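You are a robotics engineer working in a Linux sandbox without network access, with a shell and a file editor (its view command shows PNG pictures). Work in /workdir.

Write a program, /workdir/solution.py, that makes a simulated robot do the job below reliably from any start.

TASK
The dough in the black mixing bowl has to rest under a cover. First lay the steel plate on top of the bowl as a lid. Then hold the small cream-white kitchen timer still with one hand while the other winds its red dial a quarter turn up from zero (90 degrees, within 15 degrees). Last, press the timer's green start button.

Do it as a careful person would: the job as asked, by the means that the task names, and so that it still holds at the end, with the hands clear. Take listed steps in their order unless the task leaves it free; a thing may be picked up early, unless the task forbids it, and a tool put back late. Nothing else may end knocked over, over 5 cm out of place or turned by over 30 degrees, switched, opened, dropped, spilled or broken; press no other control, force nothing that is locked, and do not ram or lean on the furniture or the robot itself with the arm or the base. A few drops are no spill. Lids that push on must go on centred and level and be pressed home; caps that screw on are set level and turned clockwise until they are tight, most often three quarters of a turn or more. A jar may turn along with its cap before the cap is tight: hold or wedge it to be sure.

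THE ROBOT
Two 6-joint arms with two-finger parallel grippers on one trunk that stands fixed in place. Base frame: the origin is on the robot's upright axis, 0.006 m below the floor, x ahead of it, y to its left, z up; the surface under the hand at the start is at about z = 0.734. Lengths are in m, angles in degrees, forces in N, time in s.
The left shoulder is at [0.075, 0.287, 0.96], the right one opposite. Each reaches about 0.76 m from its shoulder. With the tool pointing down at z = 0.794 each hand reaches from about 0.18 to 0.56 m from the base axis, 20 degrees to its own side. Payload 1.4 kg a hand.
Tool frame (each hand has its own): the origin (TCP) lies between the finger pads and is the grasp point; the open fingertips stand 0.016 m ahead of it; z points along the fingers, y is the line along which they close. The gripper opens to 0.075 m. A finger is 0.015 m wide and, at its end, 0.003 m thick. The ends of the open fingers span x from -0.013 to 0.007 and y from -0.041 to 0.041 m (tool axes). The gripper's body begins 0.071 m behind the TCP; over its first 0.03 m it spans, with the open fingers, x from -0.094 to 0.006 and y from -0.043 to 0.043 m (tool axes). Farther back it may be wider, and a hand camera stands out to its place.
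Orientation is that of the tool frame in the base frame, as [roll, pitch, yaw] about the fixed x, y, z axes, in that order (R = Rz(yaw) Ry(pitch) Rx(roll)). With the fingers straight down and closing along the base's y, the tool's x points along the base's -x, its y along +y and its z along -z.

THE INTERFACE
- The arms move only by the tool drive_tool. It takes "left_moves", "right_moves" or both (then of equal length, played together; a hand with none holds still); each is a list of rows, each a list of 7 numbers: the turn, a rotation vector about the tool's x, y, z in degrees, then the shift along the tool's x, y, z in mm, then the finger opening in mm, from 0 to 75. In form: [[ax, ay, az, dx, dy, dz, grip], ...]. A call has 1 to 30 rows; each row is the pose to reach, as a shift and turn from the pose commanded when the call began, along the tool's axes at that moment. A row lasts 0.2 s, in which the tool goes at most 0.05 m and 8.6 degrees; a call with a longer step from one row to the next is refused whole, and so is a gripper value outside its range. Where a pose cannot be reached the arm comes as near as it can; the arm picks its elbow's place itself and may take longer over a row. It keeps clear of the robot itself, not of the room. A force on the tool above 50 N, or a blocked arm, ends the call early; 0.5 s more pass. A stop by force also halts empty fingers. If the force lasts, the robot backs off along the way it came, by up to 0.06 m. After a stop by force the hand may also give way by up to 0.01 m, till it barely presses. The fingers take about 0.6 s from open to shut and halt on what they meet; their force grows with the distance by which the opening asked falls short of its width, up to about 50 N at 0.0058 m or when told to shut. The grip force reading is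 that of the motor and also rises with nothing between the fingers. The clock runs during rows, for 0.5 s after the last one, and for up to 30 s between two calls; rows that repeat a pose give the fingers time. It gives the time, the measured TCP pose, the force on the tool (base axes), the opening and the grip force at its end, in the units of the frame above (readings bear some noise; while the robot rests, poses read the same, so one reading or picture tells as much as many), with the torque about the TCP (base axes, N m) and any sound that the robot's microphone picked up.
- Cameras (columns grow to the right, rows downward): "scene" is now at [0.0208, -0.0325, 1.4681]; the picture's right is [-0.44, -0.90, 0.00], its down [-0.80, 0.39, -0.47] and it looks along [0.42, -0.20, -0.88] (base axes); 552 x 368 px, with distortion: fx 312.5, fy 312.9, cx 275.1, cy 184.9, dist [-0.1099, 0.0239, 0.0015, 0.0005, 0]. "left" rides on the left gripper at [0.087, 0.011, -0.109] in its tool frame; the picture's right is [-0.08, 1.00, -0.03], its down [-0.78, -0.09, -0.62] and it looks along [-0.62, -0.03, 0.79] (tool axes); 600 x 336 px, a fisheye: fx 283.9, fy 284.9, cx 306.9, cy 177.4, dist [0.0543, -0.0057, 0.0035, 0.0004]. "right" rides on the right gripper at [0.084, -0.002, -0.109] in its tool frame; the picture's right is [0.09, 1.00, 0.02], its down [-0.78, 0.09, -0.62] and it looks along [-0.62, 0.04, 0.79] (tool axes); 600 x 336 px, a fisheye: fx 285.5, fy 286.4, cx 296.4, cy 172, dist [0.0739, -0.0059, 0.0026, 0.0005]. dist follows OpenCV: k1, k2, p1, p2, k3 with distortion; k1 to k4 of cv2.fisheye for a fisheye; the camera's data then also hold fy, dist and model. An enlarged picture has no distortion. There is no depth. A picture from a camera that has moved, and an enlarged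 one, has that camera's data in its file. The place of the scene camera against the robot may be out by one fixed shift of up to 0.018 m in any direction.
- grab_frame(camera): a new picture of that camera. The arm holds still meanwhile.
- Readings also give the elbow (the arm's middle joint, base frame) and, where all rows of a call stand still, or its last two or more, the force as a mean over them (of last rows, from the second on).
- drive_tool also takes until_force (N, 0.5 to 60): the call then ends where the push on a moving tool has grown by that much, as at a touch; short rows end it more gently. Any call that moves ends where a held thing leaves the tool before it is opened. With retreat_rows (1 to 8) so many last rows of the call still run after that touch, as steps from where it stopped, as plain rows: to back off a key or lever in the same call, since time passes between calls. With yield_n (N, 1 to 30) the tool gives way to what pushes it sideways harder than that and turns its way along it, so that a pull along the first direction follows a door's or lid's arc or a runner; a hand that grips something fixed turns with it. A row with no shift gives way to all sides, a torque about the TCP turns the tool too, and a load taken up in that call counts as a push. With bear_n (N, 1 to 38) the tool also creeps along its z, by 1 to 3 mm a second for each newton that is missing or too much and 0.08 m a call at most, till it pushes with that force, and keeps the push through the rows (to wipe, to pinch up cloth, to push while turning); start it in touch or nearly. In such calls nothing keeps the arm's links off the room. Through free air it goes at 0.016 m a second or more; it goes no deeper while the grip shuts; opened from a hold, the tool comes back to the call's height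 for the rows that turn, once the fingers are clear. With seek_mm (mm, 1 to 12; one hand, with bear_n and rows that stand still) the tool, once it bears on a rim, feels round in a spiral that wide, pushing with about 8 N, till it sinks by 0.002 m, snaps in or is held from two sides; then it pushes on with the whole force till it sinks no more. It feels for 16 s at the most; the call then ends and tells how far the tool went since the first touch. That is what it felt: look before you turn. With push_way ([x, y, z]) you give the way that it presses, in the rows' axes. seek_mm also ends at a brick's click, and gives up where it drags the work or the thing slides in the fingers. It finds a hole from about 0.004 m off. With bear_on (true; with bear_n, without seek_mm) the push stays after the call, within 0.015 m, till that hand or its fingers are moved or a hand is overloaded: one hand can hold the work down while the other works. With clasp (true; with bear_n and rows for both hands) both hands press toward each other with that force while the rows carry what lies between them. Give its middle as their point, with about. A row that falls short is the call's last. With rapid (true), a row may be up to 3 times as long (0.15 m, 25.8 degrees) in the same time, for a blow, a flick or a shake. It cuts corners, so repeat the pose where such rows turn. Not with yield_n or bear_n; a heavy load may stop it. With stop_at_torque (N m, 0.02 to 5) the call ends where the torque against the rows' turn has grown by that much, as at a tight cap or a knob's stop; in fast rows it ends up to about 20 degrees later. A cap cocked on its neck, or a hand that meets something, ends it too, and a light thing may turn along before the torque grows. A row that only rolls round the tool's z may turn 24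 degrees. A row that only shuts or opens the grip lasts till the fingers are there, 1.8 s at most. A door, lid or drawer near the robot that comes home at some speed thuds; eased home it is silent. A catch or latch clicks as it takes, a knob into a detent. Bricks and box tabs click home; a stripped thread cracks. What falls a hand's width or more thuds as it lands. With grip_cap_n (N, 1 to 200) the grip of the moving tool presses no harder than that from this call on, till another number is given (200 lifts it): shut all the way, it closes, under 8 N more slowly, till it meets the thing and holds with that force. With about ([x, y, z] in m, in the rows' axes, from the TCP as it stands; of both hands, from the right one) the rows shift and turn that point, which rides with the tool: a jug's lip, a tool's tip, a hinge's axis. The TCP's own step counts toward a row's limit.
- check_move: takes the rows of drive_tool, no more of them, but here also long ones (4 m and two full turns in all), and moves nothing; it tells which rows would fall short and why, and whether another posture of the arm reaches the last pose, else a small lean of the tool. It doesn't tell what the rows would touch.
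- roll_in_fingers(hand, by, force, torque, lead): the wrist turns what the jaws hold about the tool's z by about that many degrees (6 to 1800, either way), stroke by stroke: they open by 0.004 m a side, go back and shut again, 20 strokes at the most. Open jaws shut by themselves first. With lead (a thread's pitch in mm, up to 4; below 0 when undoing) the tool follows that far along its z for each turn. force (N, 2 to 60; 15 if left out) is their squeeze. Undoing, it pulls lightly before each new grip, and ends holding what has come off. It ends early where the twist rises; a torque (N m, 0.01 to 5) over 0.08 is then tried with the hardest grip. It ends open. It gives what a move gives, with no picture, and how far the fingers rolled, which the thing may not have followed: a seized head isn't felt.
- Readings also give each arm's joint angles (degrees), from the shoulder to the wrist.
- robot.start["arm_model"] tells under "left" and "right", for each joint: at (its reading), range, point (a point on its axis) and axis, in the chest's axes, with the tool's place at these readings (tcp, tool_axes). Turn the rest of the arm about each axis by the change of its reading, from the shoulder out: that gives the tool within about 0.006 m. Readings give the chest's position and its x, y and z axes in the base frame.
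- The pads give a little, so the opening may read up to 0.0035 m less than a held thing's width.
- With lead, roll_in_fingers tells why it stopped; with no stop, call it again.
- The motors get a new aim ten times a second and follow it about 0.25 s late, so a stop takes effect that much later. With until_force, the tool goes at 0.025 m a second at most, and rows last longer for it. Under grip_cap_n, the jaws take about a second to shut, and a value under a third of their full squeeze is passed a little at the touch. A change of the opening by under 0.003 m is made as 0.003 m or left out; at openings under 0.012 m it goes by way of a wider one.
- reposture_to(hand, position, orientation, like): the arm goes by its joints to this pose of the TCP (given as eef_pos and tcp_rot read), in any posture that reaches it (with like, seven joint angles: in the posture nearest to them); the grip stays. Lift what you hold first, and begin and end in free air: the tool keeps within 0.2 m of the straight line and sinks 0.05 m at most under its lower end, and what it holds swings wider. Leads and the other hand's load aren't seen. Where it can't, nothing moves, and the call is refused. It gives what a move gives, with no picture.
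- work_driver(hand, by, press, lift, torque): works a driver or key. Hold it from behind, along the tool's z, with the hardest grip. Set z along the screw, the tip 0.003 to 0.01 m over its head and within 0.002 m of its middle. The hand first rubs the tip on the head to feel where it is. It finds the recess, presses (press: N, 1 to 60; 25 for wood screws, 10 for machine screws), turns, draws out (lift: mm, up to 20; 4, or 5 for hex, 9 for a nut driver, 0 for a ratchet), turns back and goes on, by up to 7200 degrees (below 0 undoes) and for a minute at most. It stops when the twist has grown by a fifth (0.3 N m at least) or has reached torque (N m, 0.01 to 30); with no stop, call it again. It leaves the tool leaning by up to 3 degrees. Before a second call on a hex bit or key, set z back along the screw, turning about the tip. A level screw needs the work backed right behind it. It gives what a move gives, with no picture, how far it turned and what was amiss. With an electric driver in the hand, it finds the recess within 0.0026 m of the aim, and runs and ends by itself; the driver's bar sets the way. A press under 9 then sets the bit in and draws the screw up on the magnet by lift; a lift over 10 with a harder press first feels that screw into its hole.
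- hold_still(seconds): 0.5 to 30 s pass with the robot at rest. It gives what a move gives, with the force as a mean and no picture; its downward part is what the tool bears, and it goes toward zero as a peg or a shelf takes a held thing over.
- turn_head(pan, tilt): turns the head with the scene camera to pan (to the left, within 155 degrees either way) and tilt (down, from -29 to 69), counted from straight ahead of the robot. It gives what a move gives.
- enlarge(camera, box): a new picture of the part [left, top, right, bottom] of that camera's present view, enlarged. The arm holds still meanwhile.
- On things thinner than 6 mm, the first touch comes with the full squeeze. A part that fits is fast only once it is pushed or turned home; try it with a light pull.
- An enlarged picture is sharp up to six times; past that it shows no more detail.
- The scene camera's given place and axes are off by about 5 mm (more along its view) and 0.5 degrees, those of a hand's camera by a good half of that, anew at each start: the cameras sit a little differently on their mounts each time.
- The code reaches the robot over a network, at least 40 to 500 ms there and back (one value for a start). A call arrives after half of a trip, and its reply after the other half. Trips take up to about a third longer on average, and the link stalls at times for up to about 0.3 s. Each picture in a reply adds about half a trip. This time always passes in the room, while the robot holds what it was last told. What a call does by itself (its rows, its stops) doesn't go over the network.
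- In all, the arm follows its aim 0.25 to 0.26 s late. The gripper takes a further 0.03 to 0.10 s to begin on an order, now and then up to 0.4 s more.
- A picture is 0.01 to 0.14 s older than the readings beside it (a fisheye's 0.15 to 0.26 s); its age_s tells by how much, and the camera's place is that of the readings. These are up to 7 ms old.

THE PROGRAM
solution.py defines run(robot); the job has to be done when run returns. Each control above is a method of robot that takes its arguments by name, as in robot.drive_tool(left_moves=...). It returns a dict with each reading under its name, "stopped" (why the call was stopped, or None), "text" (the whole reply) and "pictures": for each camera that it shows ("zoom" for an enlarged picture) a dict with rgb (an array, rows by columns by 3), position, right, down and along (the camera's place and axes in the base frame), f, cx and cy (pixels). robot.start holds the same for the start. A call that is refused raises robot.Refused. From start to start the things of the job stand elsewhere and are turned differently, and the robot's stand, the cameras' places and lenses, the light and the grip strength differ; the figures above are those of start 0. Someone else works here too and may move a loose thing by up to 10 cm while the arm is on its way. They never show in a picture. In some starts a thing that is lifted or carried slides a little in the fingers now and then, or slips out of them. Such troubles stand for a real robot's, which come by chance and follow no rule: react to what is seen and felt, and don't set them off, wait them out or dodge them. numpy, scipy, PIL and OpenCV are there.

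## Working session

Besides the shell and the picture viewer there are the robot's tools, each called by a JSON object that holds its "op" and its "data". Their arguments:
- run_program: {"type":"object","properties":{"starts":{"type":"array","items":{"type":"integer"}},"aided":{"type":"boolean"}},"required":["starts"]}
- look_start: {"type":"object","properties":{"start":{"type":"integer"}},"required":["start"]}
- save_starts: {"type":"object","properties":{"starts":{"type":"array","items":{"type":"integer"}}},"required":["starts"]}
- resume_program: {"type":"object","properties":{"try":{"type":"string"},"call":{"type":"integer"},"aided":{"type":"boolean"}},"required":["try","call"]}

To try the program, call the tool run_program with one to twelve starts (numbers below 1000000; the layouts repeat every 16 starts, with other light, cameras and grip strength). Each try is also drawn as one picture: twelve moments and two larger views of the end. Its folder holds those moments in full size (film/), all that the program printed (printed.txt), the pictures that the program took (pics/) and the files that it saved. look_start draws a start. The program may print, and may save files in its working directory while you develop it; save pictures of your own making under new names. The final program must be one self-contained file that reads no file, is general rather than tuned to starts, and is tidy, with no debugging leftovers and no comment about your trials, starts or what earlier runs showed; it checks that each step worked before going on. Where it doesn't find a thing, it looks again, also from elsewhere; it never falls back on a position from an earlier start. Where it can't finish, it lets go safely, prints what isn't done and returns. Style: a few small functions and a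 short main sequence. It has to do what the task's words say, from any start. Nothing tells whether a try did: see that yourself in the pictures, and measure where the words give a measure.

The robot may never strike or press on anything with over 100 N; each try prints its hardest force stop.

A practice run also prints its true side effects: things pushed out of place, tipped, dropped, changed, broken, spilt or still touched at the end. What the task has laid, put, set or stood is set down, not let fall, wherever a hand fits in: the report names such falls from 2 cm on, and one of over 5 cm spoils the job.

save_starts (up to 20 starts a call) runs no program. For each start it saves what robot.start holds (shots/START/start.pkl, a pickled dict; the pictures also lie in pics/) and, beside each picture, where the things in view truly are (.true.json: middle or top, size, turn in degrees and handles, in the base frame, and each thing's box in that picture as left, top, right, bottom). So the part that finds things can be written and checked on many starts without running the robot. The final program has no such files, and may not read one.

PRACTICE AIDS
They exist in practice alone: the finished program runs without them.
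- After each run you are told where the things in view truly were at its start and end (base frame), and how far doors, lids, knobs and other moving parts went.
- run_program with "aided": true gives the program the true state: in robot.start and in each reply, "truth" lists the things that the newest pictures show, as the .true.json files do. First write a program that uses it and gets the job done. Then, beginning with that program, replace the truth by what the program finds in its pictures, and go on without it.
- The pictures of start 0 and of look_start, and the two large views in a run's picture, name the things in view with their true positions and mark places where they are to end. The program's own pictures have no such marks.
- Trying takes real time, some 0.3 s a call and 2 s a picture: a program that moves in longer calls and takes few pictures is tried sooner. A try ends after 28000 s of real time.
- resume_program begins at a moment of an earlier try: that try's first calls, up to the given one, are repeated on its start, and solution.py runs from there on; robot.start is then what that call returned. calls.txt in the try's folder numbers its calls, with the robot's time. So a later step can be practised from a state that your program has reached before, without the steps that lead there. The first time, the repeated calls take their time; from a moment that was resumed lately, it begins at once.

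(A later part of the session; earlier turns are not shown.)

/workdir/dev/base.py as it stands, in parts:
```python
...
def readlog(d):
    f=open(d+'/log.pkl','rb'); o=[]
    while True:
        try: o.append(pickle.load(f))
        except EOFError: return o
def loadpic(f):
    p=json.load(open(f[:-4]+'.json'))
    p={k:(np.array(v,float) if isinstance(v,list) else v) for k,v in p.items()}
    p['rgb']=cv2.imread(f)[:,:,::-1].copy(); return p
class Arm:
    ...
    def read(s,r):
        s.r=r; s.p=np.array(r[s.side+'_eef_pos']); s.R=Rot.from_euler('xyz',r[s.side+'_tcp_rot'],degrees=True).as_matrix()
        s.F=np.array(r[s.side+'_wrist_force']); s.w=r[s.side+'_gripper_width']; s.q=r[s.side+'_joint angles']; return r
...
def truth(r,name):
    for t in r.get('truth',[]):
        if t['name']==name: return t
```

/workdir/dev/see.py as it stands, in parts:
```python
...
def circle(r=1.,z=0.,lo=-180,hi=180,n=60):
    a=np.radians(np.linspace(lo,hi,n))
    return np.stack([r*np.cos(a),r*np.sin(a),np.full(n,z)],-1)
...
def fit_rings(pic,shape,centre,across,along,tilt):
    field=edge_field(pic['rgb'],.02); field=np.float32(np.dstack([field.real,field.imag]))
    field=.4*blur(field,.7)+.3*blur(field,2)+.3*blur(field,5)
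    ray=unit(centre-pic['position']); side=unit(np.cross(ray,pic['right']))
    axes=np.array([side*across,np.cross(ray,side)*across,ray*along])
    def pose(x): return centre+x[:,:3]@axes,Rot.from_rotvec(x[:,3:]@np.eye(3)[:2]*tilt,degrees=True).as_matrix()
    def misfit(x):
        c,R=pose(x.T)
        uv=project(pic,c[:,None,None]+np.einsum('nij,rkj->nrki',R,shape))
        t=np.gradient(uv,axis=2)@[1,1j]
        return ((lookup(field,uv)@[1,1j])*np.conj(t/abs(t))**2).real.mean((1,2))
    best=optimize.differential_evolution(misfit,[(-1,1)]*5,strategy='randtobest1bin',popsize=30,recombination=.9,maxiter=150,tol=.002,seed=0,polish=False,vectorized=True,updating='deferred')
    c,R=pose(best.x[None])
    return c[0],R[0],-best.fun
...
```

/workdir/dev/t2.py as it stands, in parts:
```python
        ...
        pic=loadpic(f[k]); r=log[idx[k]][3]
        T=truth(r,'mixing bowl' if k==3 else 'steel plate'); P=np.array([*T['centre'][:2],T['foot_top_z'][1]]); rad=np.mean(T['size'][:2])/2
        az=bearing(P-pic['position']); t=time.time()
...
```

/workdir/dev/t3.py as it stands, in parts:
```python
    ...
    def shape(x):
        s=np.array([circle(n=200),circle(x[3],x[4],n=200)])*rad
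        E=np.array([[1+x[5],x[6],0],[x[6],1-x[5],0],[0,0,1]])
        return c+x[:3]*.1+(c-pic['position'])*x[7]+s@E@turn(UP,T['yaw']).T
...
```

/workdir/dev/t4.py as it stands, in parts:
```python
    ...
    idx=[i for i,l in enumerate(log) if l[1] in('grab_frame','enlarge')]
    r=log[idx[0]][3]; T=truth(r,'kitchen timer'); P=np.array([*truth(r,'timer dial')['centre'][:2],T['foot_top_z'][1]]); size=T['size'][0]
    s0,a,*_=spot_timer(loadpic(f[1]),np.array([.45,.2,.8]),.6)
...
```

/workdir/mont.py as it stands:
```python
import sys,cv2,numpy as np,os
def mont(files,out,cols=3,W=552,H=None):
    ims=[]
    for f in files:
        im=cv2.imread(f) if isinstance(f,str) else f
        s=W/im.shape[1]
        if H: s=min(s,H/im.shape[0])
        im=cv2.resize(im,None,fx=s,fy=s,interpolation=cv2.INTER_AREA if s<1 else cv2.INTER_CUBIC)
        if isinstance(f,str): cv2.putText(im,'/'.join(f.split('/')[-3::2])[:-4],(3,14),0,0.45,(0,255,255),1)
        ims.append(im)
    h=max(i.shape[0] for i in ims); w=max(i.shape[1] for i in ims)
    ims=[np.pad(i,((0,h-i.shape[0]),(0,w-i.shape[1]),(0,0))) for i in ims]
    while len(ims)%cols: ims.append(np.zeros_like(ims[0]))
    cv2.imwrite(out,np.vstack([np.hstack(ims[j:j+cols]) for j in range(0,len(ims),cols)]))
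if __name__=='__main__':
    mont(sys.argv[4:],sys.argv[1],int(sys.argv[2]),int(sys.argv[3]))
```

View /workdir/pics/a.png

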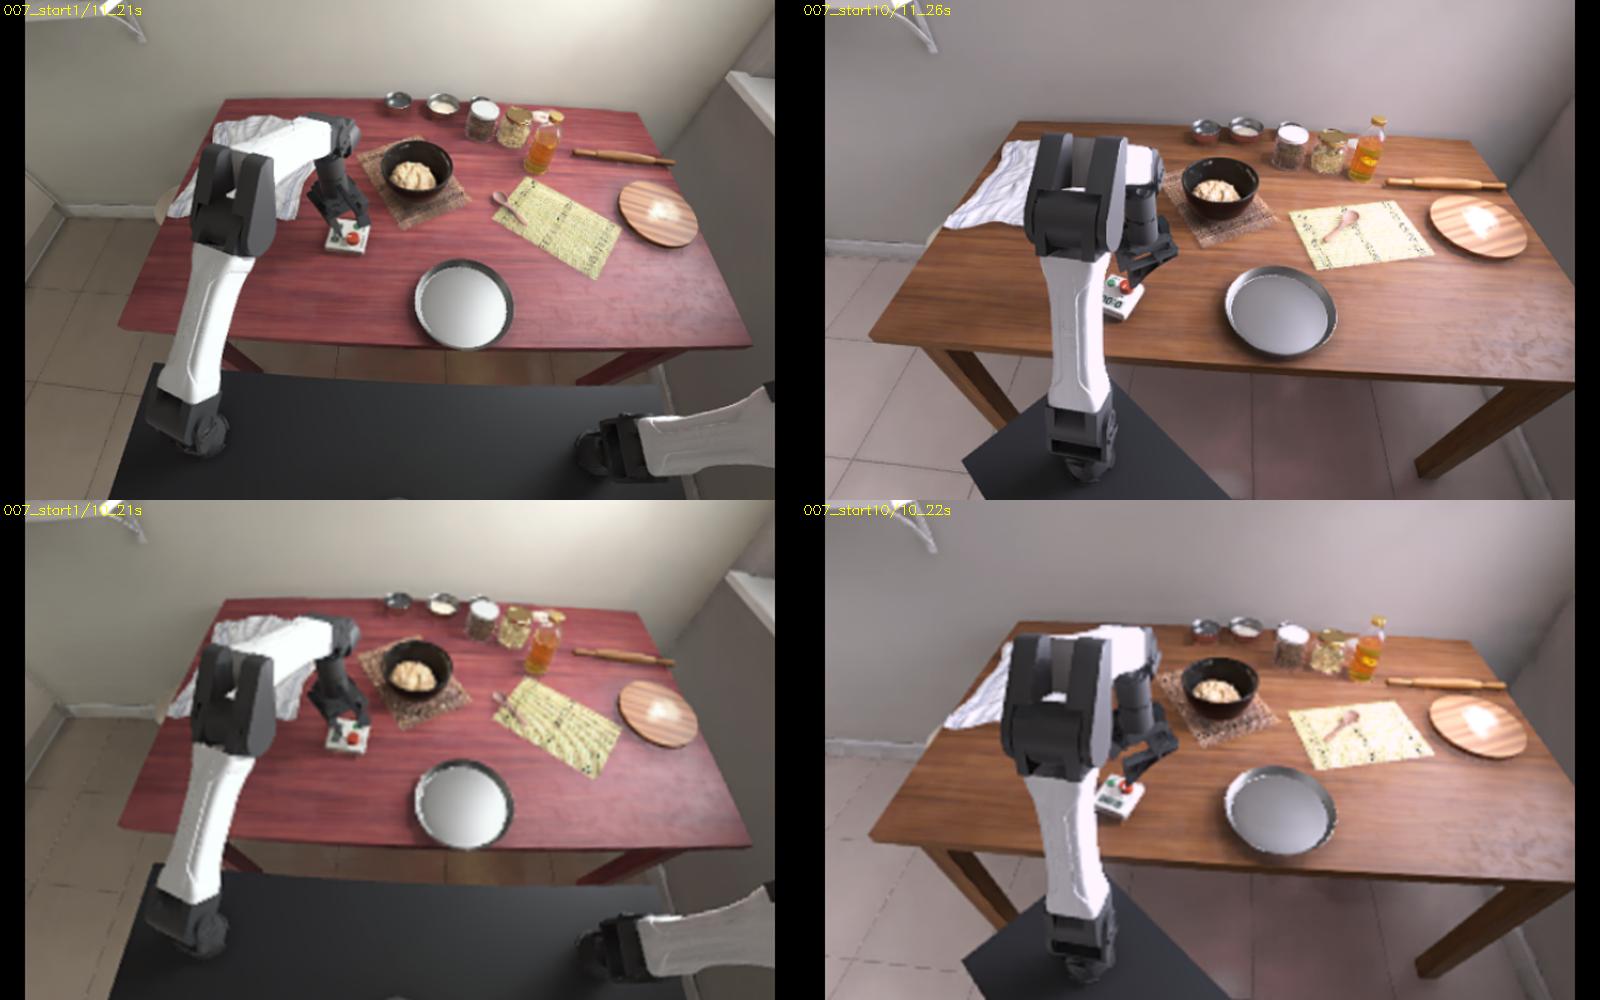

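```bash
cd /workdir/dev && cat > t8.py <<'E'
from base import *
np.set_printoptions(precision=1,suppress=True,linewidth=220,floatmode='fixed')
log=readlog('../runs/006_start0')
for n,name,kw,r in log:
    if name=='reposture_to' and kw['hand']=='right': cp=np.array(kw['position']); cR=Rot.from_euler('xyz',kw['orientation'],degrees=True).as_matrix()
    elif name=='drive_tool':
        row=np.array(kw['right_moves'][-1]); cp=cp+cR@row[3:6]/1000; cR=cR@Rot.from_rotvec(row[:3],degrees=True).as_matrix()
    else: continue
    p=np.array(r['right_eef_pos']); R=Rot.from_euler('xyz',r['right_tcp_rot'],degrees=True).as_matrix()
    print(n,(cp*1000).round(),'lag',(p-cp)*1000,Rot.from_matrix(R@cR.T).as_rotvec(degrees=True),'F',r['right_wrist_force'],r['right_gripper_width'])
print(log[8][3]['text']); print(log[8][3].keys())
E
python t8.py
```

```text
2 [  60.0 -520.0 1000.0] lag [-0.9 -3.2 -0.9] [-0.4  0.3  0.5] F [1.7, -4.0, 2.3] 0.0749
5 [ 298.0 -258.0  845.0] lag [ 2.2 -1.5  1.3] [-0.4 -0.1 -0.1] F [0.5, -2.3, 2.7] 0.0749
6 [ 308.0 -256.0  787.0] lag [ 2.5 -0.8  1.8] [ 0.1 -0.6 -0.2] F [0.1, -2.4, 3.7] 0.03
7 [ 306.0 -256.0  786.0] lag [ 2.3 -0.2  1.7] [ 0.1 -0.4 -0.0] F [-0.5, -1.4, 1.7] 0.03
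8 [ 306.0 -256.0  786.0] lag [ 2.4 -0.5  1.5] [ 0.1 -0.5 -0.1] F [-0.3, -0.8, 2.3] 0.03
11 [ 328.0 -253.0  757.0] lag [-6.0 -1.0  4.1] [0.3 0.1 0.1] F [-10.7, -4.3, 22.2] 0.0302
12 [ 328.0 -253.0  757.0] lag [-2.7  0.3  0.7] [0.0 0.3 0.3] F [-3.4, -2.1, 4.7] 0.012
13 [ 328.0 -253.0  743.0] lag [-4.8 -0.4 10.8] [ 1.3 -0.3  0.0] F [-18.0, -10.4, 38.8] 0.0122
16 [ 328.0 -253.0  750.0] lag [10.1  2.1  6.6] [ 1.0 -2.7  0.2] F [-1.5, -1.6, 0.3] 0.0026
19 [ 328.0 -253.0  810.0] lag [-14.3  -0.9 -10.8] [-0.3  3.3 -0.3] F [1.7, 0.3, -6.1] 0.0026
22 [ 328.0 -253.0  900.0] lag [-12.8  -1.4 -12.5] [-0.3  3.4 -0.4] F [2.6, 0.7, -4.5] 0.0026
25 [ 328.0 -253.0  900.0] lag [-10.6  -0.2  -9.4] [-0.5  3.6 -0.2] F [5.5, 0.0, 0.3] 0.0026
28 [ 603.0 -101.0  891.0] lag [-11.2  -5.9 -12.7] [-1.3  2.6 -0.3] F [-10.1, -2.8, -1.6] 0.0026
31 [602.0 -92.0 875.0] lag [-10.0  -6.2  -9.8] [-1.4  2.8 -0.1] F [-4.9, -1.6, -1.2] 0.0026
34 [602.0 -92.0 869.0] lag [-10.0  -5.1  -9.8] [-1.5  3.0 -0.0] F [-6.7, -2.3, -0.2] 0.0026
35 [602.0 -92.0 863.0] lag [-9.0 -5.3 -7.2] [-1.4  2.7 -0.1] F [0.1, 0.0, 0.7] 0.0026
36 [602.0 -92.0 857.0] lag [-7.3 -4.3 -3.0] [-1.2  2.1 -0.0] F [-0.8, -0.4, 1.3] 0.0026
37 [602.0 -92.0 851.0] lag [-4.8 -2.7  2.0] [-0.7  1.4 -0.0] F [2.9, -0.4, 2.0] 0.0026
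38 [602.0 -92.0 845.0] lag [-3.7 -1.5  6.8] [-0.2  0.9  0.1] F [-4.8, -1.9, 1.7] 0.0026
41 [602.0 -92.0 845.0] lag [ 0.5 -0.5  8.0] [ 0.2 -0.3  0.1] F [-5.6, -1.6, 1.2] 0.0168
44 [ 564.0 -105.0  902.0] lag [ 2.2  0.8 -3.4] [ 0.0  0.0 -0.1] F [6.1, 1.9, -0.8] 0.0168
47 [  60.0 -520.0 1000.0] lag [-0.2 -3.3 -0.4] [-0.3  0.0 -0.2] F [0.7, -3.4, -0.1] 0.0168
time_s: 9.4
left_eef_pos: [0.0595, 0.5218, 0.9995]
left_tcp_rot: [179.6, 0.0, -90.0]
left_wrist_force: [1.6, 1.4, 0.5]
left_ft_torque: [0.0, 0.05, 0.01]
left_gripper_width: 0.0749
left_grasp_force: 0.0
left_joint angles: [-89.8, -1.4, 0.0, 101.5, 79.8, 90.4, 0.2]
left_elbow: [0.0599, 0.314, 1.2241]
right_eef_pos: [0.3082, -0.2567, 0.7873]
right_tcp_rot: [149.9, 0.0, 99.9]
right_wrist_force: [-0.3, -0.8, 2.3]
right_ft_torque: [-0.04, 0.11, -0.03]
right_gripper_width: 0.03
right_grasp_force: 0.1
right_joint angles: [-4.8, 2.2, 0.0, 166.3, -17.8, 82.7, 77.2]
right_elbow: [0.0901, -0.302, 1.2241]
right joints allow a turn about the tool's z of: [30.0, -40.0]
chest position: [0.0001, -0.0001, 0.96]
chest axes: [[1.0, 0.0, 0.0], [0.0, 1.0, 0.0], [0.0, 0.0, 1.0]]
head pan, tilt: [-10.0, 52.1]
dict_keys(['stopped', 'text', 'time_s', 'left_eef_pos', 'left_tcp_rot', 'left_wrist_force', 'left_ft_torque', 'left_gripper_width', 'left_grasp_force', 'left_joint angles', 'left_elbow', 'right_eef_pos', 'right_tcp_rot', 'right_wrist_force', 'right_ft_torque', 'right_gripper_width', 'right_grasp_force', 'right_joint angles', 'right_elbow', "right joints allow a turn about the tool's z of", 'chest position', 'chest axes', 'head pan, tilt', 'truth'])
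```

```bash
mkdir -p /workdir/dev/parts && cd /workdir/dev/parts && cat > 1_geometry.py <<'E'
"""Lay the steel plate on the mixing bowl, wind the timer a quarter turn and start it.

Poses are 4x4 matrices, lengths metres, angles degrees. The world is the room as the scene
camera sees it; each hand learns from its own camera how its readings differ from that.
"""
from collections import namedtuple

import cv2
import numpy as np
from numpy.linalg import inv, norm
from scipy import ndimage, optimize, signal
from scipy.spatial.transform import Rotation

X, Y, Z = np.eye(3)

# Plate and bowl: middle and radius of the rim. Timer: foot of the dial and width of the case,
# with x toward the button and y toward the display and the dial's zero mark.
Thing = namedtuple("Thing", "pose size")


class Miss(Exception):
    """A step did not come out as it should; the hands clear off and it is tried anew."""


# ---------------------------------------------------------------- geometry

def unit(v):
    return v / norm(v, axis=-1, keepdims=True)


def dot(a, b):
    return (a * b).sum(-1)


def bearing(v):
    return np.degrees(np.arctan2(v[..., 1], v[..., 0]))


def wrap(angle):
    return (angle + 180) % 360 - 180


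def shift(v):
    pose = np.zeros(np.shape(v)[:-1] + (4, 4)) + np.eye(4)
    pose[..., :3, 3] = v
    return pose


def turn(axis, angle=1.0):
    v = np.multiply.outer(angle, axis)
    pose = shift(0 * v)
    pose[..., :3, :3] = Rotation.from_rotvec(v.reshape(-1, 3), degrees=True).as_matrix().reshape(v.shape + (3,))
    return pose


def origin(pose):
    return pose[..., :3, 3]


def attitude(pose):
    return shift(-origin(pose)) @ pose


def rotvec(pose):
    return Rotation.from_matrix(pose[:3, :3]).as_rotvec(degrees=True)


def carry(pose, points):
    return points @ np.swapaxes(pose[..., :3, :3], -1, -2) + origin(pose)[..., None, :]


def point(thing, local):
    return origin(thing.pose @ shift(np.multiply(local, thing.size)))


def about(centre, rotation):
    return shift(centre) @ rotation @ shift(-centre)


def tilt(pose):
    return np.degrees(np.arccos(min(pose[2, 2], 1)))


def choices(*ranges):
    return [a.ravel() for a in np.meshgrid(*ranges, indexing="ij")]


# ---------------------------------------------------------------- the arms

ARM_BASE = {"left": np.array([.06, .3, .96]), "right": np.array([.06, -.3, .96])}
OUTWARD = {"left": 1, "right": -1}
UPPER_ARM, FOREARM = .264, .2523
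JOINT_RANGE = np.array([[-140, -88, 2, -88, -88, -118], [140, 118, 175, 88, 88, 118]])
JOINT_STIFFNESS = np.array([80, 80, 80, 10, 10, 10])
WRIST = np.array([-.044, 0, -.1661])
TIP = np.array([.004, 0, .016])
HAND_BALLS = np.array([  # x, y, z, radius in the tool frame
    [0, 0, .002, .008], [-.008, 0, -.02, .014], [-.02, 0, -.055, .026],
    [-.02, .02, -.092, .028], [-.02, -.02, -.092, .028], [-.07, .02, -.092, .028], [-.07, -.02, -.092, .028],
    [-.044, 0, -.13, .035], [-.044, 0, -.18, .045], [-.044, 0, -.24, .045],
    [.035, 0, -.135, .02], [.087, 0, -.115, .025]])


def tool(azimuth, lean=0, roll=0, skew=0):
    """Fingers pointing down, then leaning toward the azimuth; skew tips them within the pads' plane."""
    return turn(Z, azimuth) @ turn(Y, 180 - np.asarray(lean)) @ turn(Z, roll) @ turn(Y, skew)


def joints(side, pose):
    """Joint angles, points on the joints' axes, these axes, and the reach to spare at tool poses."""
    wrist, x, z = origin(pose @ shift(WRIST)), pose[..., :3, 0], pose[..., :3, 2]
    out = unit((wrist - ARM_BASE[side]) * (1 - Z))
    normal = np.cross(Z, out)
    link = unit(z - normal * dot(z, normal)[..., None])
    shoulder, knuckle = ARM_BASE[side] + .02 * out, wrist - .0741 * link
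    span = knuckle - shoulder
    bend = np.arccos(np.clip((dot(span, span) - UPPER_ARM**2 - FOREARM**2) / (2 * UPPER_ARM * FOREARM), -1, 1))
    q2 = np.arctan2(dot(span, out), span[..., 2]) - np.angle(UPPER_ARM + FOREARM * np.exp(1j * bend))
    q3 = bend + np.radians(13.75)
    q4 = np.arctan2(dot(link, out), link[..., 2]) % (2 * np.pi) - q2 - q3
    across = np.cross(normal, link)
    q6 = np.arctan2(dot(np.cross(across, x), z), dot(across, x))
    angles = np.stack([np.radians(bearing(out)), q2, q3, q4, np.arcsin(dot(z, normal)), q6], -1)
    elbow = shoulder + UPPER_ARM * (out * np.sin(q2)[..., None] + Z * np.cos(q2)[..., None])
    return (np.degrees(angles), [ARM_BASE[side], shoulder, elbow, knuckle, wrist, wrist],
            [Z, normal, normal, normal, across, z], UPPER_ARM + FOREARM - norm(span, axis=-1))


def strain(side, pose):
    """Near 0 for an easy pose, 1 at the end of a joint's range or of the arm's reach."""
    angles, _, _, spare = joints(side, pose)
    slack = np.minimum(angles - JOINT_RANGE[0], JOINT_RANGE[1] - angles)
    return np.exp(-slack / 10).sum(-1) + np.exp(-spare / .018)


def crowding(pose, table, obstacles):
    """Near 0 where the hand's body is well clear, 1 where it meets the table or an obstacle (top, radius)."""
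    balls = carry(pose, HAND_BALLS[2:, :3])
    gap = balls[..., 2] - table
    for top, radius in obstacles:
        gap = np.minimum(gap, np.maximum(norm((balls - top)[..., :2], axis=-1) - radius, balls[..., 2] - top[2]))
    return np.exp(-(gap - HAND_BALLS[2:, 3]).min(-1) / .012)


E
cat > 4_plans.py <<'E'
# ---------------------------------------------------------------- choosing grips

def rim_grip(plate, side, azimuth, skew):
    """The tool astride the plate's wall with its tips at the plate's foot, in the plate's frame."""
    tip = [.011 - plate.size, 0, -PLATE_HEIGHT * plate.size]
    return turn(Z, azimuth) @ shift(tip) @ tool(0, PLATE_WALL, -90 * OUTWARD[side], skew) @ shift(-TIP)


def plan_plate(scene):
    """The arm, the skew of its grip, its azimuths at the table and at the bowl, and the plate's slope there."""
    plate, plans = scene.plate, []
    timer = [(point(scene.timer, CASE + .25 * Z), .75 * scene.timer.size)]
    bowl = [(origin(scene.bowl.pose), scene.bowl.size)]
    azimuth, slope = choices(np.arange(-180, 180, 4), [0, 3, 6])
    on_bowl = shift(scene.seat()) @ turn(Z, azimuth) @ turn(Y, -slope)
    for side, skew in zip(*choices(list(ARM_BASE), [0, 8, 16, 24])):
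        take = plate.pose @ rim_grip(plate, side, azimuth, skew)
        lay = on_bowl @ rim_grip(plate, side, 0, skew)
        taking = strain(side, take) + strain(side, shift(.13 * Z) @ take) + crowding(take, scene.table, timer + bowl)
        laying = strain(side, shift(.015 * Z) @ lay) + .04 * slope
        i, k = taking.argmin(), laying.argmin()
        plans.append((taking[i] + laying[k] + .002 * skew, side, skew, azimuth[i], azimuth[k], slope[k]))
    return min(plans)


def dial_grip(timer, azimuth, lean):
    """The tool astride the dial with its tips on the timer's face, in the timer's frame."""
    return tool(azimuth, lean) @ shift(.003 * X - TIP)


def plan_timer(scene, timer):
    """The winding arm, its grip at the start of a stroke, the stroke's length and the other hand's hold."""
    covered_bowl = [(scene.seat(), scene.plate.size + .01)]
    plans = []
    for winder, holder in (("left", "right"), ("right", "left")):
        along, azimuth, lean, roll = choices([-.1, .18, .46], np.arange(0, 360, 15), [35, 45, 55, 63], [-90, -45, 0, 45, 90])
        holds = shift((np.outer(along, X) + .55 * Y) * timer.size) @ tool(azimuth, lean, roll) @ shift(-TIP)
        holding = strain(holder, timer.pose @ holds) + crowding(timer.pose @ holds, scene.table, covered_bowl) + .003 * lean
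        keep = holding.argsort()[:400]
        holds, holding = holds[keep], holding[keep]
        holder_balls = carry(holds, HAND_BALLS[:, :3]).reshape(-1, 3)
        azimuth, lean, stroke = choices(np.arange(0, 360, 10), [10, 20, 30, 40], [90, 45])
        grips = dial_grip(timer, azimuth[:, None] - np.outer(stroke, np.linspace(0, 1, 4)), lean[:, None])
        winding = (strain(winder, timer.pose @ grips) + crowding(timer.pose @ grips, scene.table, covered_bowl)).max(1)
        winding += .005 * abs(lean - 18) + .2 * (stroke < 90)
        radii = HAND_BALLS[:, 3] + .02 * (HAND_BALLS[:, 2] > -.07)
        for i in winding.argsort()[:30]:
            apart = distance.cdist(holder_balls, carry(grips[i], HAND_BALLS[:, :3]).reshape(-1, 3))
            gap = ((apart - np.tile(radii, 4)).min(1).reshape(len(holds), -1) - HAND_BALLS[:, 3]).min(1)
            cost = winding[i] + holding + np.exp(-gap / .012)
            k = cost.argmin()
            plans.append((cost[k], winder, holder, grips[i, 0], stroke[i], holds[k], gap[k], winding[i], holding[k]))
    return min(plans, key=lambda plan: plan[0])


E
cd .. && cat > p1.py <<'E'
import json,time
exec(open('parts/1_geometry.py').read()); exec(open('parts/4_plans.py').read())
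from scipy.spatial import distance
PLATE_HEIGHT=.21; PLATE_WALL=30; CASE=np.array([.18,.208,0])
np.set_printoptions(precision=2,suppress=True,linewidth=200)
class S:
    def seat(s): return origin(s.bowl.pose)+Z*PLATE_HEIGHT*s.plate.size
def layout(n):
    T={}
    for cam in('scene','left','right'):
        for t in json.load(open(f'/workdir/shots/{n}/pics/000_{cam}.true.json'))['things']: T[t['name']]=t
    s=S(); p,b,t,d=[T[k] for k in('steel plate','mixing bowl','kitchen timer','timer dial')]
    s.table=p['foot_top_z'][0]
    s.plate=Thing(shift([*p['centre'][:2],p['foot_top_z'][1]]),p['size'][0]/2)
    s.bowl=Thing(shift([*b['centre'][:2],b['foot_top_z'][1]]),b['size'][0]/2)
    s.timer=Thing(shift(d['pivot'])@turn(Z,bearing(np.subtract(t['centre'],d['pivot']))-49),t['size'][0])
    return s
if __name__=='__main__':
  for n in range(16):
    s=layout(n); t=time.time(); pl=plan_plate(s); c,w,h,g,st,ho,gap,wi,hi=plan_timer(s,s.timer)
    G=s.timer.pose@g; H=s.timer.pose@ho
    print(n,'%.2f %s skew %d az %d %d slope %d'%pl,'| %.2f %s stroke %d gap %.3f w %.2f h %.2f'%(c,w,st,gap,wi,hi),'grip az %d lean %d'%(bearing(G[:3,2]),180.1-tilt(G)),'hold az %d lean %d'%(bearing(H[:3,2]),180.1-tilt(H)),joints(h,H)[0].round(),'%.1fs'%(time.time()-t))
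E
python p1.py
```

```text
0 0.12 right skew 0 az 56 24 slope 0 | 0.68 right stroke 90 gap 0.027 w 0.30 h 0.28 grip az 68 lean 40 hold az -71 lean 55 [-10.  68.  68.  10. -46. -43.] 0.1s
1 0.17 right skew 0 az 80 24 slope 0 | 0.69 right stroke 45 gap 0.041 w 0.49 h 0.17 grip az 64 lean 40 hold az -65 lean 45 [ -2.  55.  81.  19. -39.  10.] 0.1s
2 0.15 left skew 0 az -60 -32 slope 0 | 0.36 right stroke 90 gap 0.027 w 0.14 h 0.12 grip az 95 lean 30 hold az -54 lean 35 [-17.  29. 121.   1. -20. -58.] 0.1s
3 0.67 left skew 0 az -52 -16 slope 6 | 0.40 right stroke 90 gap 0.032 w 0.20 h 0.13 grip az 95 lean 40 hold az -69 lean 35 [ -0.  22. 118.  27. -32. -25.] 0.1s
4 0.25 left skew 0 az -40 -24 slope 0 | 0.55 right stroke 45 gap 0.040 w 0.39 h 0.13 grip az 68 lean 40 hold az -66 lean 35 [  1.  53.  94.  19. -32. -27.] 0.1s
5 0.11 right skew 0 az 60 28 slope 0 | 0.25 left stroke 90 gap 0.035 w 0.02 h 0.17 grip az -4 lean 20 hold az 75 lean 45 [ 29.  38. 129. -21.  31.  53.] 0.1s
6 0.22 left skew 0 az -40 -24 slope 0 | 0.63 left stroke 90 gap 0.023 w 0.11 h 0.37 grip az -10 lean 20 hold az 39 lean 63 [ 39.  57.  92. -32.  -0.  90.] 0.1s
7 0.18 right skew 0 az 80 24 slope 0 | 0.62 left stroke 90 gap 0.016 w 0.11 h 0.25 grip az -19 lean 10 hold az 45 lean 55 [ 60.  58. 104. -36. -12. -82.] 0.1s
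8 0.19 left skew 0 az -72 -24 slope 0 | 0.52 left stroke 90 gap 0.020 w 0.10 h 0.23 grip az -14 lean 10 hold az 50 lean 55 [ 66.  48. 105. -27. -13. -81.] 0.1s
9 0.36 left skew 0 az 20 36 slope 0 | 671.64 left stroke 90 gap 0.004 w 0.03 h 670.90 grip az 68 lean 20 hold az 93 lean 63 [  71.   93.   14.   12.   20. -101.] 0.1s
10 0.17 left skew 0 az -32 24 slope 0 | 74.94 left stroke 90 gap 0.016 w 0.12 h 74.56 grip az 40 lean 10 hold az 95 lean 63 [  74.   93.   14.   12.   19. -100.] 0.1s
11 0.23 left skew 0 az -72 -20 slope 0 | 0.38 right stroke 90 gap 0.032 w 0.18 h 0.13 grip az 98 lean 40 hold az -81 lean 35 [  2.  41. 111.  23. -35.  -7.] 0.1s
12 0.18 right skew 0 az 52 20 slope 0 | 0.45 right stroke 90 gap 0.023 w 0.03 h 0.27 grip az 90 lean 20 hold az -49 lean 55 [-38.  42. 130. -47.  -9. -84.] 0.1s
13 0.11 left skew 0 az -72 -32 slope 0 | 0.44 left stroke 90 gap 0.032 w 0.13 h 0.24 grip az -26 lean 10 hold az 53 lean 55 [ 72.  54. 110. -38. -15. -79.] 0.1s
14 1.14 left skew 24 az -52 4 slope 6 | 0.54 right stroke 45 gap 0.042 w 0.39 h 0.12 grip az 68 lean 40 hold az -56 lean 35 [ -3.  33. 103.  21. -28. -42.] 0.1s
15 0.12 right skew 0 az 72 24 slope 0 | 0.27 left stroke 90 gap 0.030 w 0.02 h 0.17 grip az 2 lean 20 hold az 82 lean 45 [21. 55. 98.  1. 38. 37.] 0.1s
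```

```bash
cd /workdir/dev/parts && sed -i 's/^from scipy.spatial.transform import Rotation/from scipy.spatial import distance\nfrom scipy.spatial.transform import Rotation/' 1_geometry.py && cat > 2_vision.py <<'E'
# ---------------------------------------------------------------- outlines, as strokes of twelve points

def arcs(x, y, z, radius, parts, half_span=180):
    a = np.radians(half_span) * ((np.arange(parts * 12) + .5) / (parts * 6) - 1).reshape(parts, 12)
    return np.stack([x + radius * np.cos(a), y + radius * np.sin(a), z + 0 * a], -1)


def box(x, y, z, half_x, half_y, part):
    t, one = np.linspace(-part, part, 12), np.ones(12)
    sides = (t, one), (t, -one), (one, t), (-one, t)
    return np.array([np.stack([x + half_x * u, y + half_y * v, z * one], -1) for u, v in sides])


def finger_outline(opening):
    ends = np.array([[[5.3, 3.5, 16], [6.6, 6.4, -4]], [[3.2, 0, 15], [-7.7, 0, 8]],
                     [[-7.7, 0, 8], [-15.4, -.3, -4]], [[6, .3, 16], [6, 3.2, 16]]]) / 1000
    finger = np.linspace(ends[:, 0], ends[:, 1], 12, axis=1) + Y * opening / 2
    return np.vstack([finger, finger * [1, -1, 1]])


# In units of the thing's size.
PLATE_HEIGHT, PLATE_WALL = .21, 30
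CASE, DIAL_TOP, BUTTON = np.array([[.18, .208, 0], [0, 0, .17], [.472, -.013, .046]])
DIAL_RADIUS = .19
PLATE_OUTLINE = np.vstack([arcs(0, 0, 0, 1, 6), arcs(0, 0, -.167, .89, 4)])
BOWL_OUTLINE = arcs(0, 0, 0, 1, 5, 95)
TIMER_OUTLINE = np.vstack([box(.181, .508, 0, .35, .133, .9), box(*CASE - .04 * Z, .5, .537, .85),
                           arcs(*DIAL_TOP, .168, 3), arcs(0, 0, .01, DIAL_RADIUS, 2), arcs(*BUTTON, .105, 2)])


# ---------------------------------------------------------------- pictures

def project(picture, points):
    local = (points - picture["position"]) @ np.array([picture[k] for k in ("right", "down", "along")]).T
    xy = local[..., :2] / np.maximum(local[..., 2:], 1e-3)
    r, k = norm(xy, axis=-1, keepdims=True) + 1e-12, picture.get("dist")
    if picture.get("model") == "fisheye":
        t = np.arctan(r)
        xy = xy * t * np.polyval([k[3], k[2], k[1], k[0], 1], t * t) / r
    elif k is not None:
        p = np.array([k[3], k[2]])
        xy = xy * (np.polyval([k[4], k[1], k[0], 1], r * r) + 2 * dot(xy, p)[..., None]) + p * r * r
    return xy * [picture["f"], picture.get("fy", picture["f"])] + [picture["cx"], picture["cy"]]


def lookup(image, pixels):
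    flat = pixels.reshape(-1, pixels.shape[-2], 2).clip(-1e4, 1e4).astype(np.float32)
    return cv2.remap(np.float32(image), flat, None, cv2.INTER_LINEAR).reshape(pixels.shape[:-1] + image.shape[2:])


def colours(picture, points):
    return lookup(picture["rgb"], project(picture, points))


def blur(image, sigma):
    return cv2.GaussianBlur(np.float32(image), (0, 0), sigma)


def level_grid(centre, half, step):
    t = np.arange(-half, half + step / 2, step)
    return centre + t[:, None, None] * X + t[:, None] * Y


def view_centre(picture, height):
    eye, along = np.array([picture["position"], picture["along"]])
    return eye + along * (height - eye[2]) / along[2]


def scaled(thing, eye, factor):
    """The thing as it would be if it looked the same from so many times as far."""
    return Thing(shift((origin(thing.pose) - eye) * (factor - 1)) @ thing.pose, thing.size * factor)


def edge_field(rgb, floor):
    """Each pixel's edge direction as a doubled angle, of length near 1 on clear edges."""
    tone = np.log(blur(rgb, .9) + 20)
    g = np.gradient(tone, axis=1) + 1j * np.gradient(tone, axis=0)
    return (g * g).sum(-1) / ((abs(g)**2).sum(-1) + floor**2)


def fit_outline(picture, outline, guess, across, along, tip=0, yaw=0, stretch=0, tries=3):
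    """The pose near the guess where the outline lies best on edges, how well (up to 1), and its height factor."""
    field = edge_field(picture["rgb"], .02)
    field = sum(w * blur(np.dstack([field.real, field.imag]), s) for w, s in ((.4, .7), (.3, 2), (.3, 5)))
    ray = unit(origin(guess) - picture["position"])
    side = unit(np.cross(ray, picture["right"]))
    axes = np.array([side * across, np.cross(ray, side) * across, ray * along])

    def pose(x):
        return shift(origin(guess) + x[..., :3] @ axes) @ turn(x[..., 3:6] * [tip, tip, yaw]) @ attitude(guess)

    def misfit(x):
        points = outline.reshape(-1, 3) * (1 + x[6, :, None, None] * stretch * Z)
        pixels = project(picture, carry(pose(x.T), points)).reshape(x.shape[1], -1, 12, 2)
        tangent = np.angle(np.gradient(pixels, axis=2) @ [1, 1j])
        return (lookup(field, pixels) @ [1, 1j] * np.exp(-2j * tangent)).real.mean((1, 2))

    best = min((optimize.differential_evolution(
        misfit, [(-1, 1)] * 7, strategy="randtobest1bin", popsize=20, recombination=.9, maxiter=200, tol=.002,
        seed=seed, polish=False, vectorized=True, updating="deferred") for seed in range(tries)), key=lambda r: r.fun)
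    return pose(best.x), -best.fun, 1 + best.x[6] * stretch


def spot_rounds(picture, height):
    """Rough places of the likeliest plate (round and grey) and bowl (round and black around its dough)."""
    grid = level_grid(view_centre(picture, height), .6, .004)
    rgb = colours(picture, grid)
    field, radii = edge_field(rgb, .035), np.arange(.065, .155, .003)
    offset = level_grid(0, .16, .004) @ [1j, 1, 0]
    rings = [np.exp(-((abs(offset) - r) / .003)**2) for r in radii]
    votes = np.array([signal.fftconvolve(field, w * np.exp(-2j * np.angle(offset)) / w.sum(), "same").real for w in rings])
    best, plates, bowls = votes.max(0), [(.35, None)], [(.5, None)]
    for i, j in np.argwhere((best == ndimage.maximum_filter(best, 21)) & (best > .35)):
        away = turn(Z, bearing(grid[i, j] - picture["position"]))
        thing = Thing(shift(grid[i, j]) @ away, radii[votes[:, i, j].argmax()])
        inside = rgb[norm(grid - grid[i, j], axis=-1) < .85 * thing.size]
        light = inside.max(1) + 1
        if np.percentile(light, 20) < .27 * np.percentile(light, 90):
            bowls.append((best[i, j], thing))
        else:
            plates.append((best[i, j] - np.median(np.ptp(inside, axis=1) / light), thing))
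    return [max(found, key=lambda f: f[0])[1] for found in (plates, bowls)]


def spot_timer(picture, centre, half):
    """The rough place of the timer: a green spot with a white face and a dark dial about it."""
    grid = level_grid(centre, half, .002)
    rgb = colours(picture, grid)
    green = blur((rgb[..., 1] - rgb[..., 0]) / (rgb[..., 0] + rgb[..., 1] + 20), 1.5)
    white = blur(picture["rgb"].min(-1), .002 * picture["f"] / norm(centre - picture["position"]))
    face = np.vstack([level_grid(CASE, .72, .06).reshape(-1, 3), *arcs(0, 0, .09, .12, 4)])
    pattern = (abs(face - CASE).max(1) < .52) & (norm(face, axis=1) > .2) & (norm(face - BUTTON, axis=1) > .12)
    yaw, size = choices(np.arange(0, 360, 4), np.geomspace(.06, .125, 20))
    layouts = carry(turn(Z, yaw), face - BUTTON) * size[:, None, None]
    best, timer = .4, None
    peaks = np.argwhere((green == ndimage.maximum_filter(green, 15)) & (green > .06))
    for i, j in sorted(peaks, key=lambda p: -green[tuple(p)])[:25]:
        button = grid[(norm(grid - grid[i, j], axis=-1) < .018) & (green > .5 * green[i, j])].mean(0)
        seen = lookup(white, project(picture, button + layouts))
        score = unit(seen - seen.mean(1, keepdims=True) + 1e-3) @ unit(pattern - pattern.mean())
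        k = score.argmax()
        if score[k] > best:
            best, timer = score[k], Thing(shift(button) @ turn(Z, yaw[k]) @ shift(-BUTTON * size[k]), size[k])
    return timer


def dial_angle(picture, timer, relief):
    """How far clockwise of the zero mark the dial's white pointer stands."""
    angles = np.arange(-60, 300, 2)
    pointer = np.outer(np.linspace(.06, .15, 10), Y) + DIAL_TOP * relief
    rgb = colours(picture, carry(timer.pose @ turn(Z, -angles), pointer * timer.size))
    pale = (rgb.min(-1) / (rgb.max(-1) + 20)).mean(1)
    return angles[ndimage.gaussian_filter1d(pale, 4, mode="wrap").argmax()]


E
cd .. && cat > p2.py <<'E'
import json,time,glob
from base import loadpic,readlog,truth
for f in('1_geometry','2_vision'): exec(open(f'parts/{f}.py').read())
np.set_printoptions(precision=3,suppress=True,linewidth=200)
def at(thing,eye,z): return scaled(thing,eye,(eye[2]-z)/(eye[2]-origin(thing.pose)[2]))
for d in sorted(glob.glob('../runs/007_*')):
    f=sorted(glob.glob(d+'/pics/*.png'))[3:]; log=readlog(d); P=[loadpic(x) for x in f]
    idx=[i for i,l in enumerate(log) if l[1] in('grab_frame','enlarge')]
    tr=truth(log[idx[1]][3],'steel plate'); t0=time.time()
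    plate,bowl=spot_rounds(P[0],.78); timer=spot_timer(P[0],view_centre(P[0],.78),.5); eye=P[1]['position']
    T,q,_=fit_outline(P[2],PLATE_OUTLINE*plate.size,plate.pose,.025,.14); plate=at(Thing(T,plate.size),eye,.78)
    T,q2,_=fit_outline(P[3],BOWL_OUTLINE*bowl.size,bowl.pose,.02,.08)
    T,q3,k=fit_outline(P[4],TIMER_OUTLINE*timer.size,timer.pose,.012,.12,0,15,.25); ang=dial_angle(P[4],Thing(T,timer.size),k)
    t1=time.time()
    R=[fit_outline(P[5],PLATE_OUTLINE*plate.size,plate.pose,.1,.1,12,tries=n) for n in(1,2,6)]
    T,q4,_=R[-1]
    h=dot(P[5]['position']-origin(T),T[:3,2]); fac=(eye[2]-P[5]['position'][2])/(eye[2]-.78-h)
    p=scaled(plate,eye,fac)
    sp=spot_rounds(P[5],.78)[0]
    print(d[-7:],np.array([q,q2,q3,k]),ang,np.array([r[1] for r in R]),'tilt %.1f'%tilt(T),origin(p.pose)-[*tr['centre'][:2],tr['foot_top_z'][1]],'%.3f'%(p.size*2/tr['size'][0]),sp and (project(P[5],origin(sp.pose))-project(P[5],origin(T))).round(),'%.1f %.1f'%(t1-t0,time.time()-t1))
E
python p2.py
```

```text
_start1 [0.786 0.826 0.69  0.928] 6 [0.463 0.463 0.464] tilt 2.5 [ 0.02  -0.015 -0.031] 1.062 [-21.  18.] 1.2 1.5
start10 [0.766 0.846 0.649 1.176] 6 [0.478 0.478 0.478] tilt 3.9 [ 0.021  0.009 -0.018] 1.031 None 1.1 1.4
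start12 [0.788 0.84  0.67  1.173] -6 [0.47 0.47 0.47] tilt 6.5 [ 0.058 -0.036 -0.087] 1.152 [ 42. 190.] 1.1 1.4
start14 [0.766 0.825 0.678 0.969] 6 [0.59 0.59 0.59] tilt 3.1 [ 0.011 -0.007 -0.009] 1.014 [9. 9.] 1.2 1.3
start15 [0.79  0.814 0.673 1.17 ] -4 [0.706 0.706 0.706] tilt 2.0 [ 0.011 -0.007 -0.02 ] 1.023 [ 3. -2.] 1.1 1.2
_start2 [0.779 0.831 0.692 1.154] 4 [0.522 0.522 0.522] tilt 2.5 [ 0.004  0.001 -0.005] 1.021 [-1.  2.] 1.1 1.2
_start3 [0.785 0.835 0.687 0.977] 6 [0.552 0.552 0.552] tilt 0.8 [ 0.005 -0.007 -0.007] 1.024 [0. 1.] 1.1 1.3
_start4 [0.797 0.836 0.708 0.952] 6 [0.551 0.551 0.551] tilt 12.4 [ 0.016 -0.002 -0.001] 1.021 [-2.  2.] 1.1 1.2
_start5 [0.782 0.837 0.708 0.987] -4 [0.487 0.487 0.487] tilt 7.6 [ 0.024 -0.014 -0.041] 1.088 [-9. -6.] 1.2 1.4
_start6 [0.737 0.844 0.655 1.016] 0 [0.515 0.515 0.515] tilt 3.9 [ 0.033 -0.004 -0.024] 1.060 [-1.  4.] 1.2 1.4
_start7 [0.795 0.823 0.688 1.135] 4 [0.626 0.626 0.626] tilt 6.9 [ 0.028 -0.01  -0.046] 1.081 [4. 6.] 1.2 1.2
_start9 [0.792 0.512 0.683 1.092] -2 [0.702 0.702 0.702] tilt 1.8 [ 0.02   0.019 -0.023] 1.050 [ 8. -7.] 1.2 1.3
```

```bash
cd /workdir/dev && cat > util.py <<'E'
import json,time,glob,sys,os,pickle
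sys.path.insert(0,'/workdir'); sys.path.insert(0,'/workdir/dev')
from base import loadpic,readlog,truth
from mont import mont
for f in sorted(glob.glob('/workdir/dev/parts/*.py')): exec(compile(open(f).read(),f,'exec'))
np.set_printoptions(precision=3,suppress=True,linewidth=200)
def draw(pic,curves,col=(0,255,0),im=None,r=7):
    im=pic['rgb'][:,:,::-1].copy() if im is None else im
    for p in project(pic,np.reshape(curves,(-1,3))):
        if abs(p).max()<5000: cv2.circle(im,(int(round(p[0]*8)),int(round(p[1]*8))),r,col,-1,cv2.LINE_AA,3)
    return im
def at(thing,eye,z): return scaled(thing,eye,(eye[2]-z)/(eye[2]-origin(thing.pose)[2]))
E
cat > p2.py <<'E'
from util import *
ims=[]
for d in sorted(glob.glob('../runs/007_*')):
    f=sorted(glob.glob(d+'/pics/*.png'))[3:]; log=readlog(d); P=[loadpic(x) for x in f]
    plate,bowl=spot_rounds(P[0],.78); eye=P[1]['position']
    T,q,_=fit_outline(P[5],PLATE_OUTLINE*plate.size,plate.pose,.1,.1,12)
    ims.append(draw(P[5],carry(T,PLATE_OUTLINE*plate.size)))
mont(ims,'../pics/a.png',3,600)
E
python p2.py
```

```text
(no output)
```

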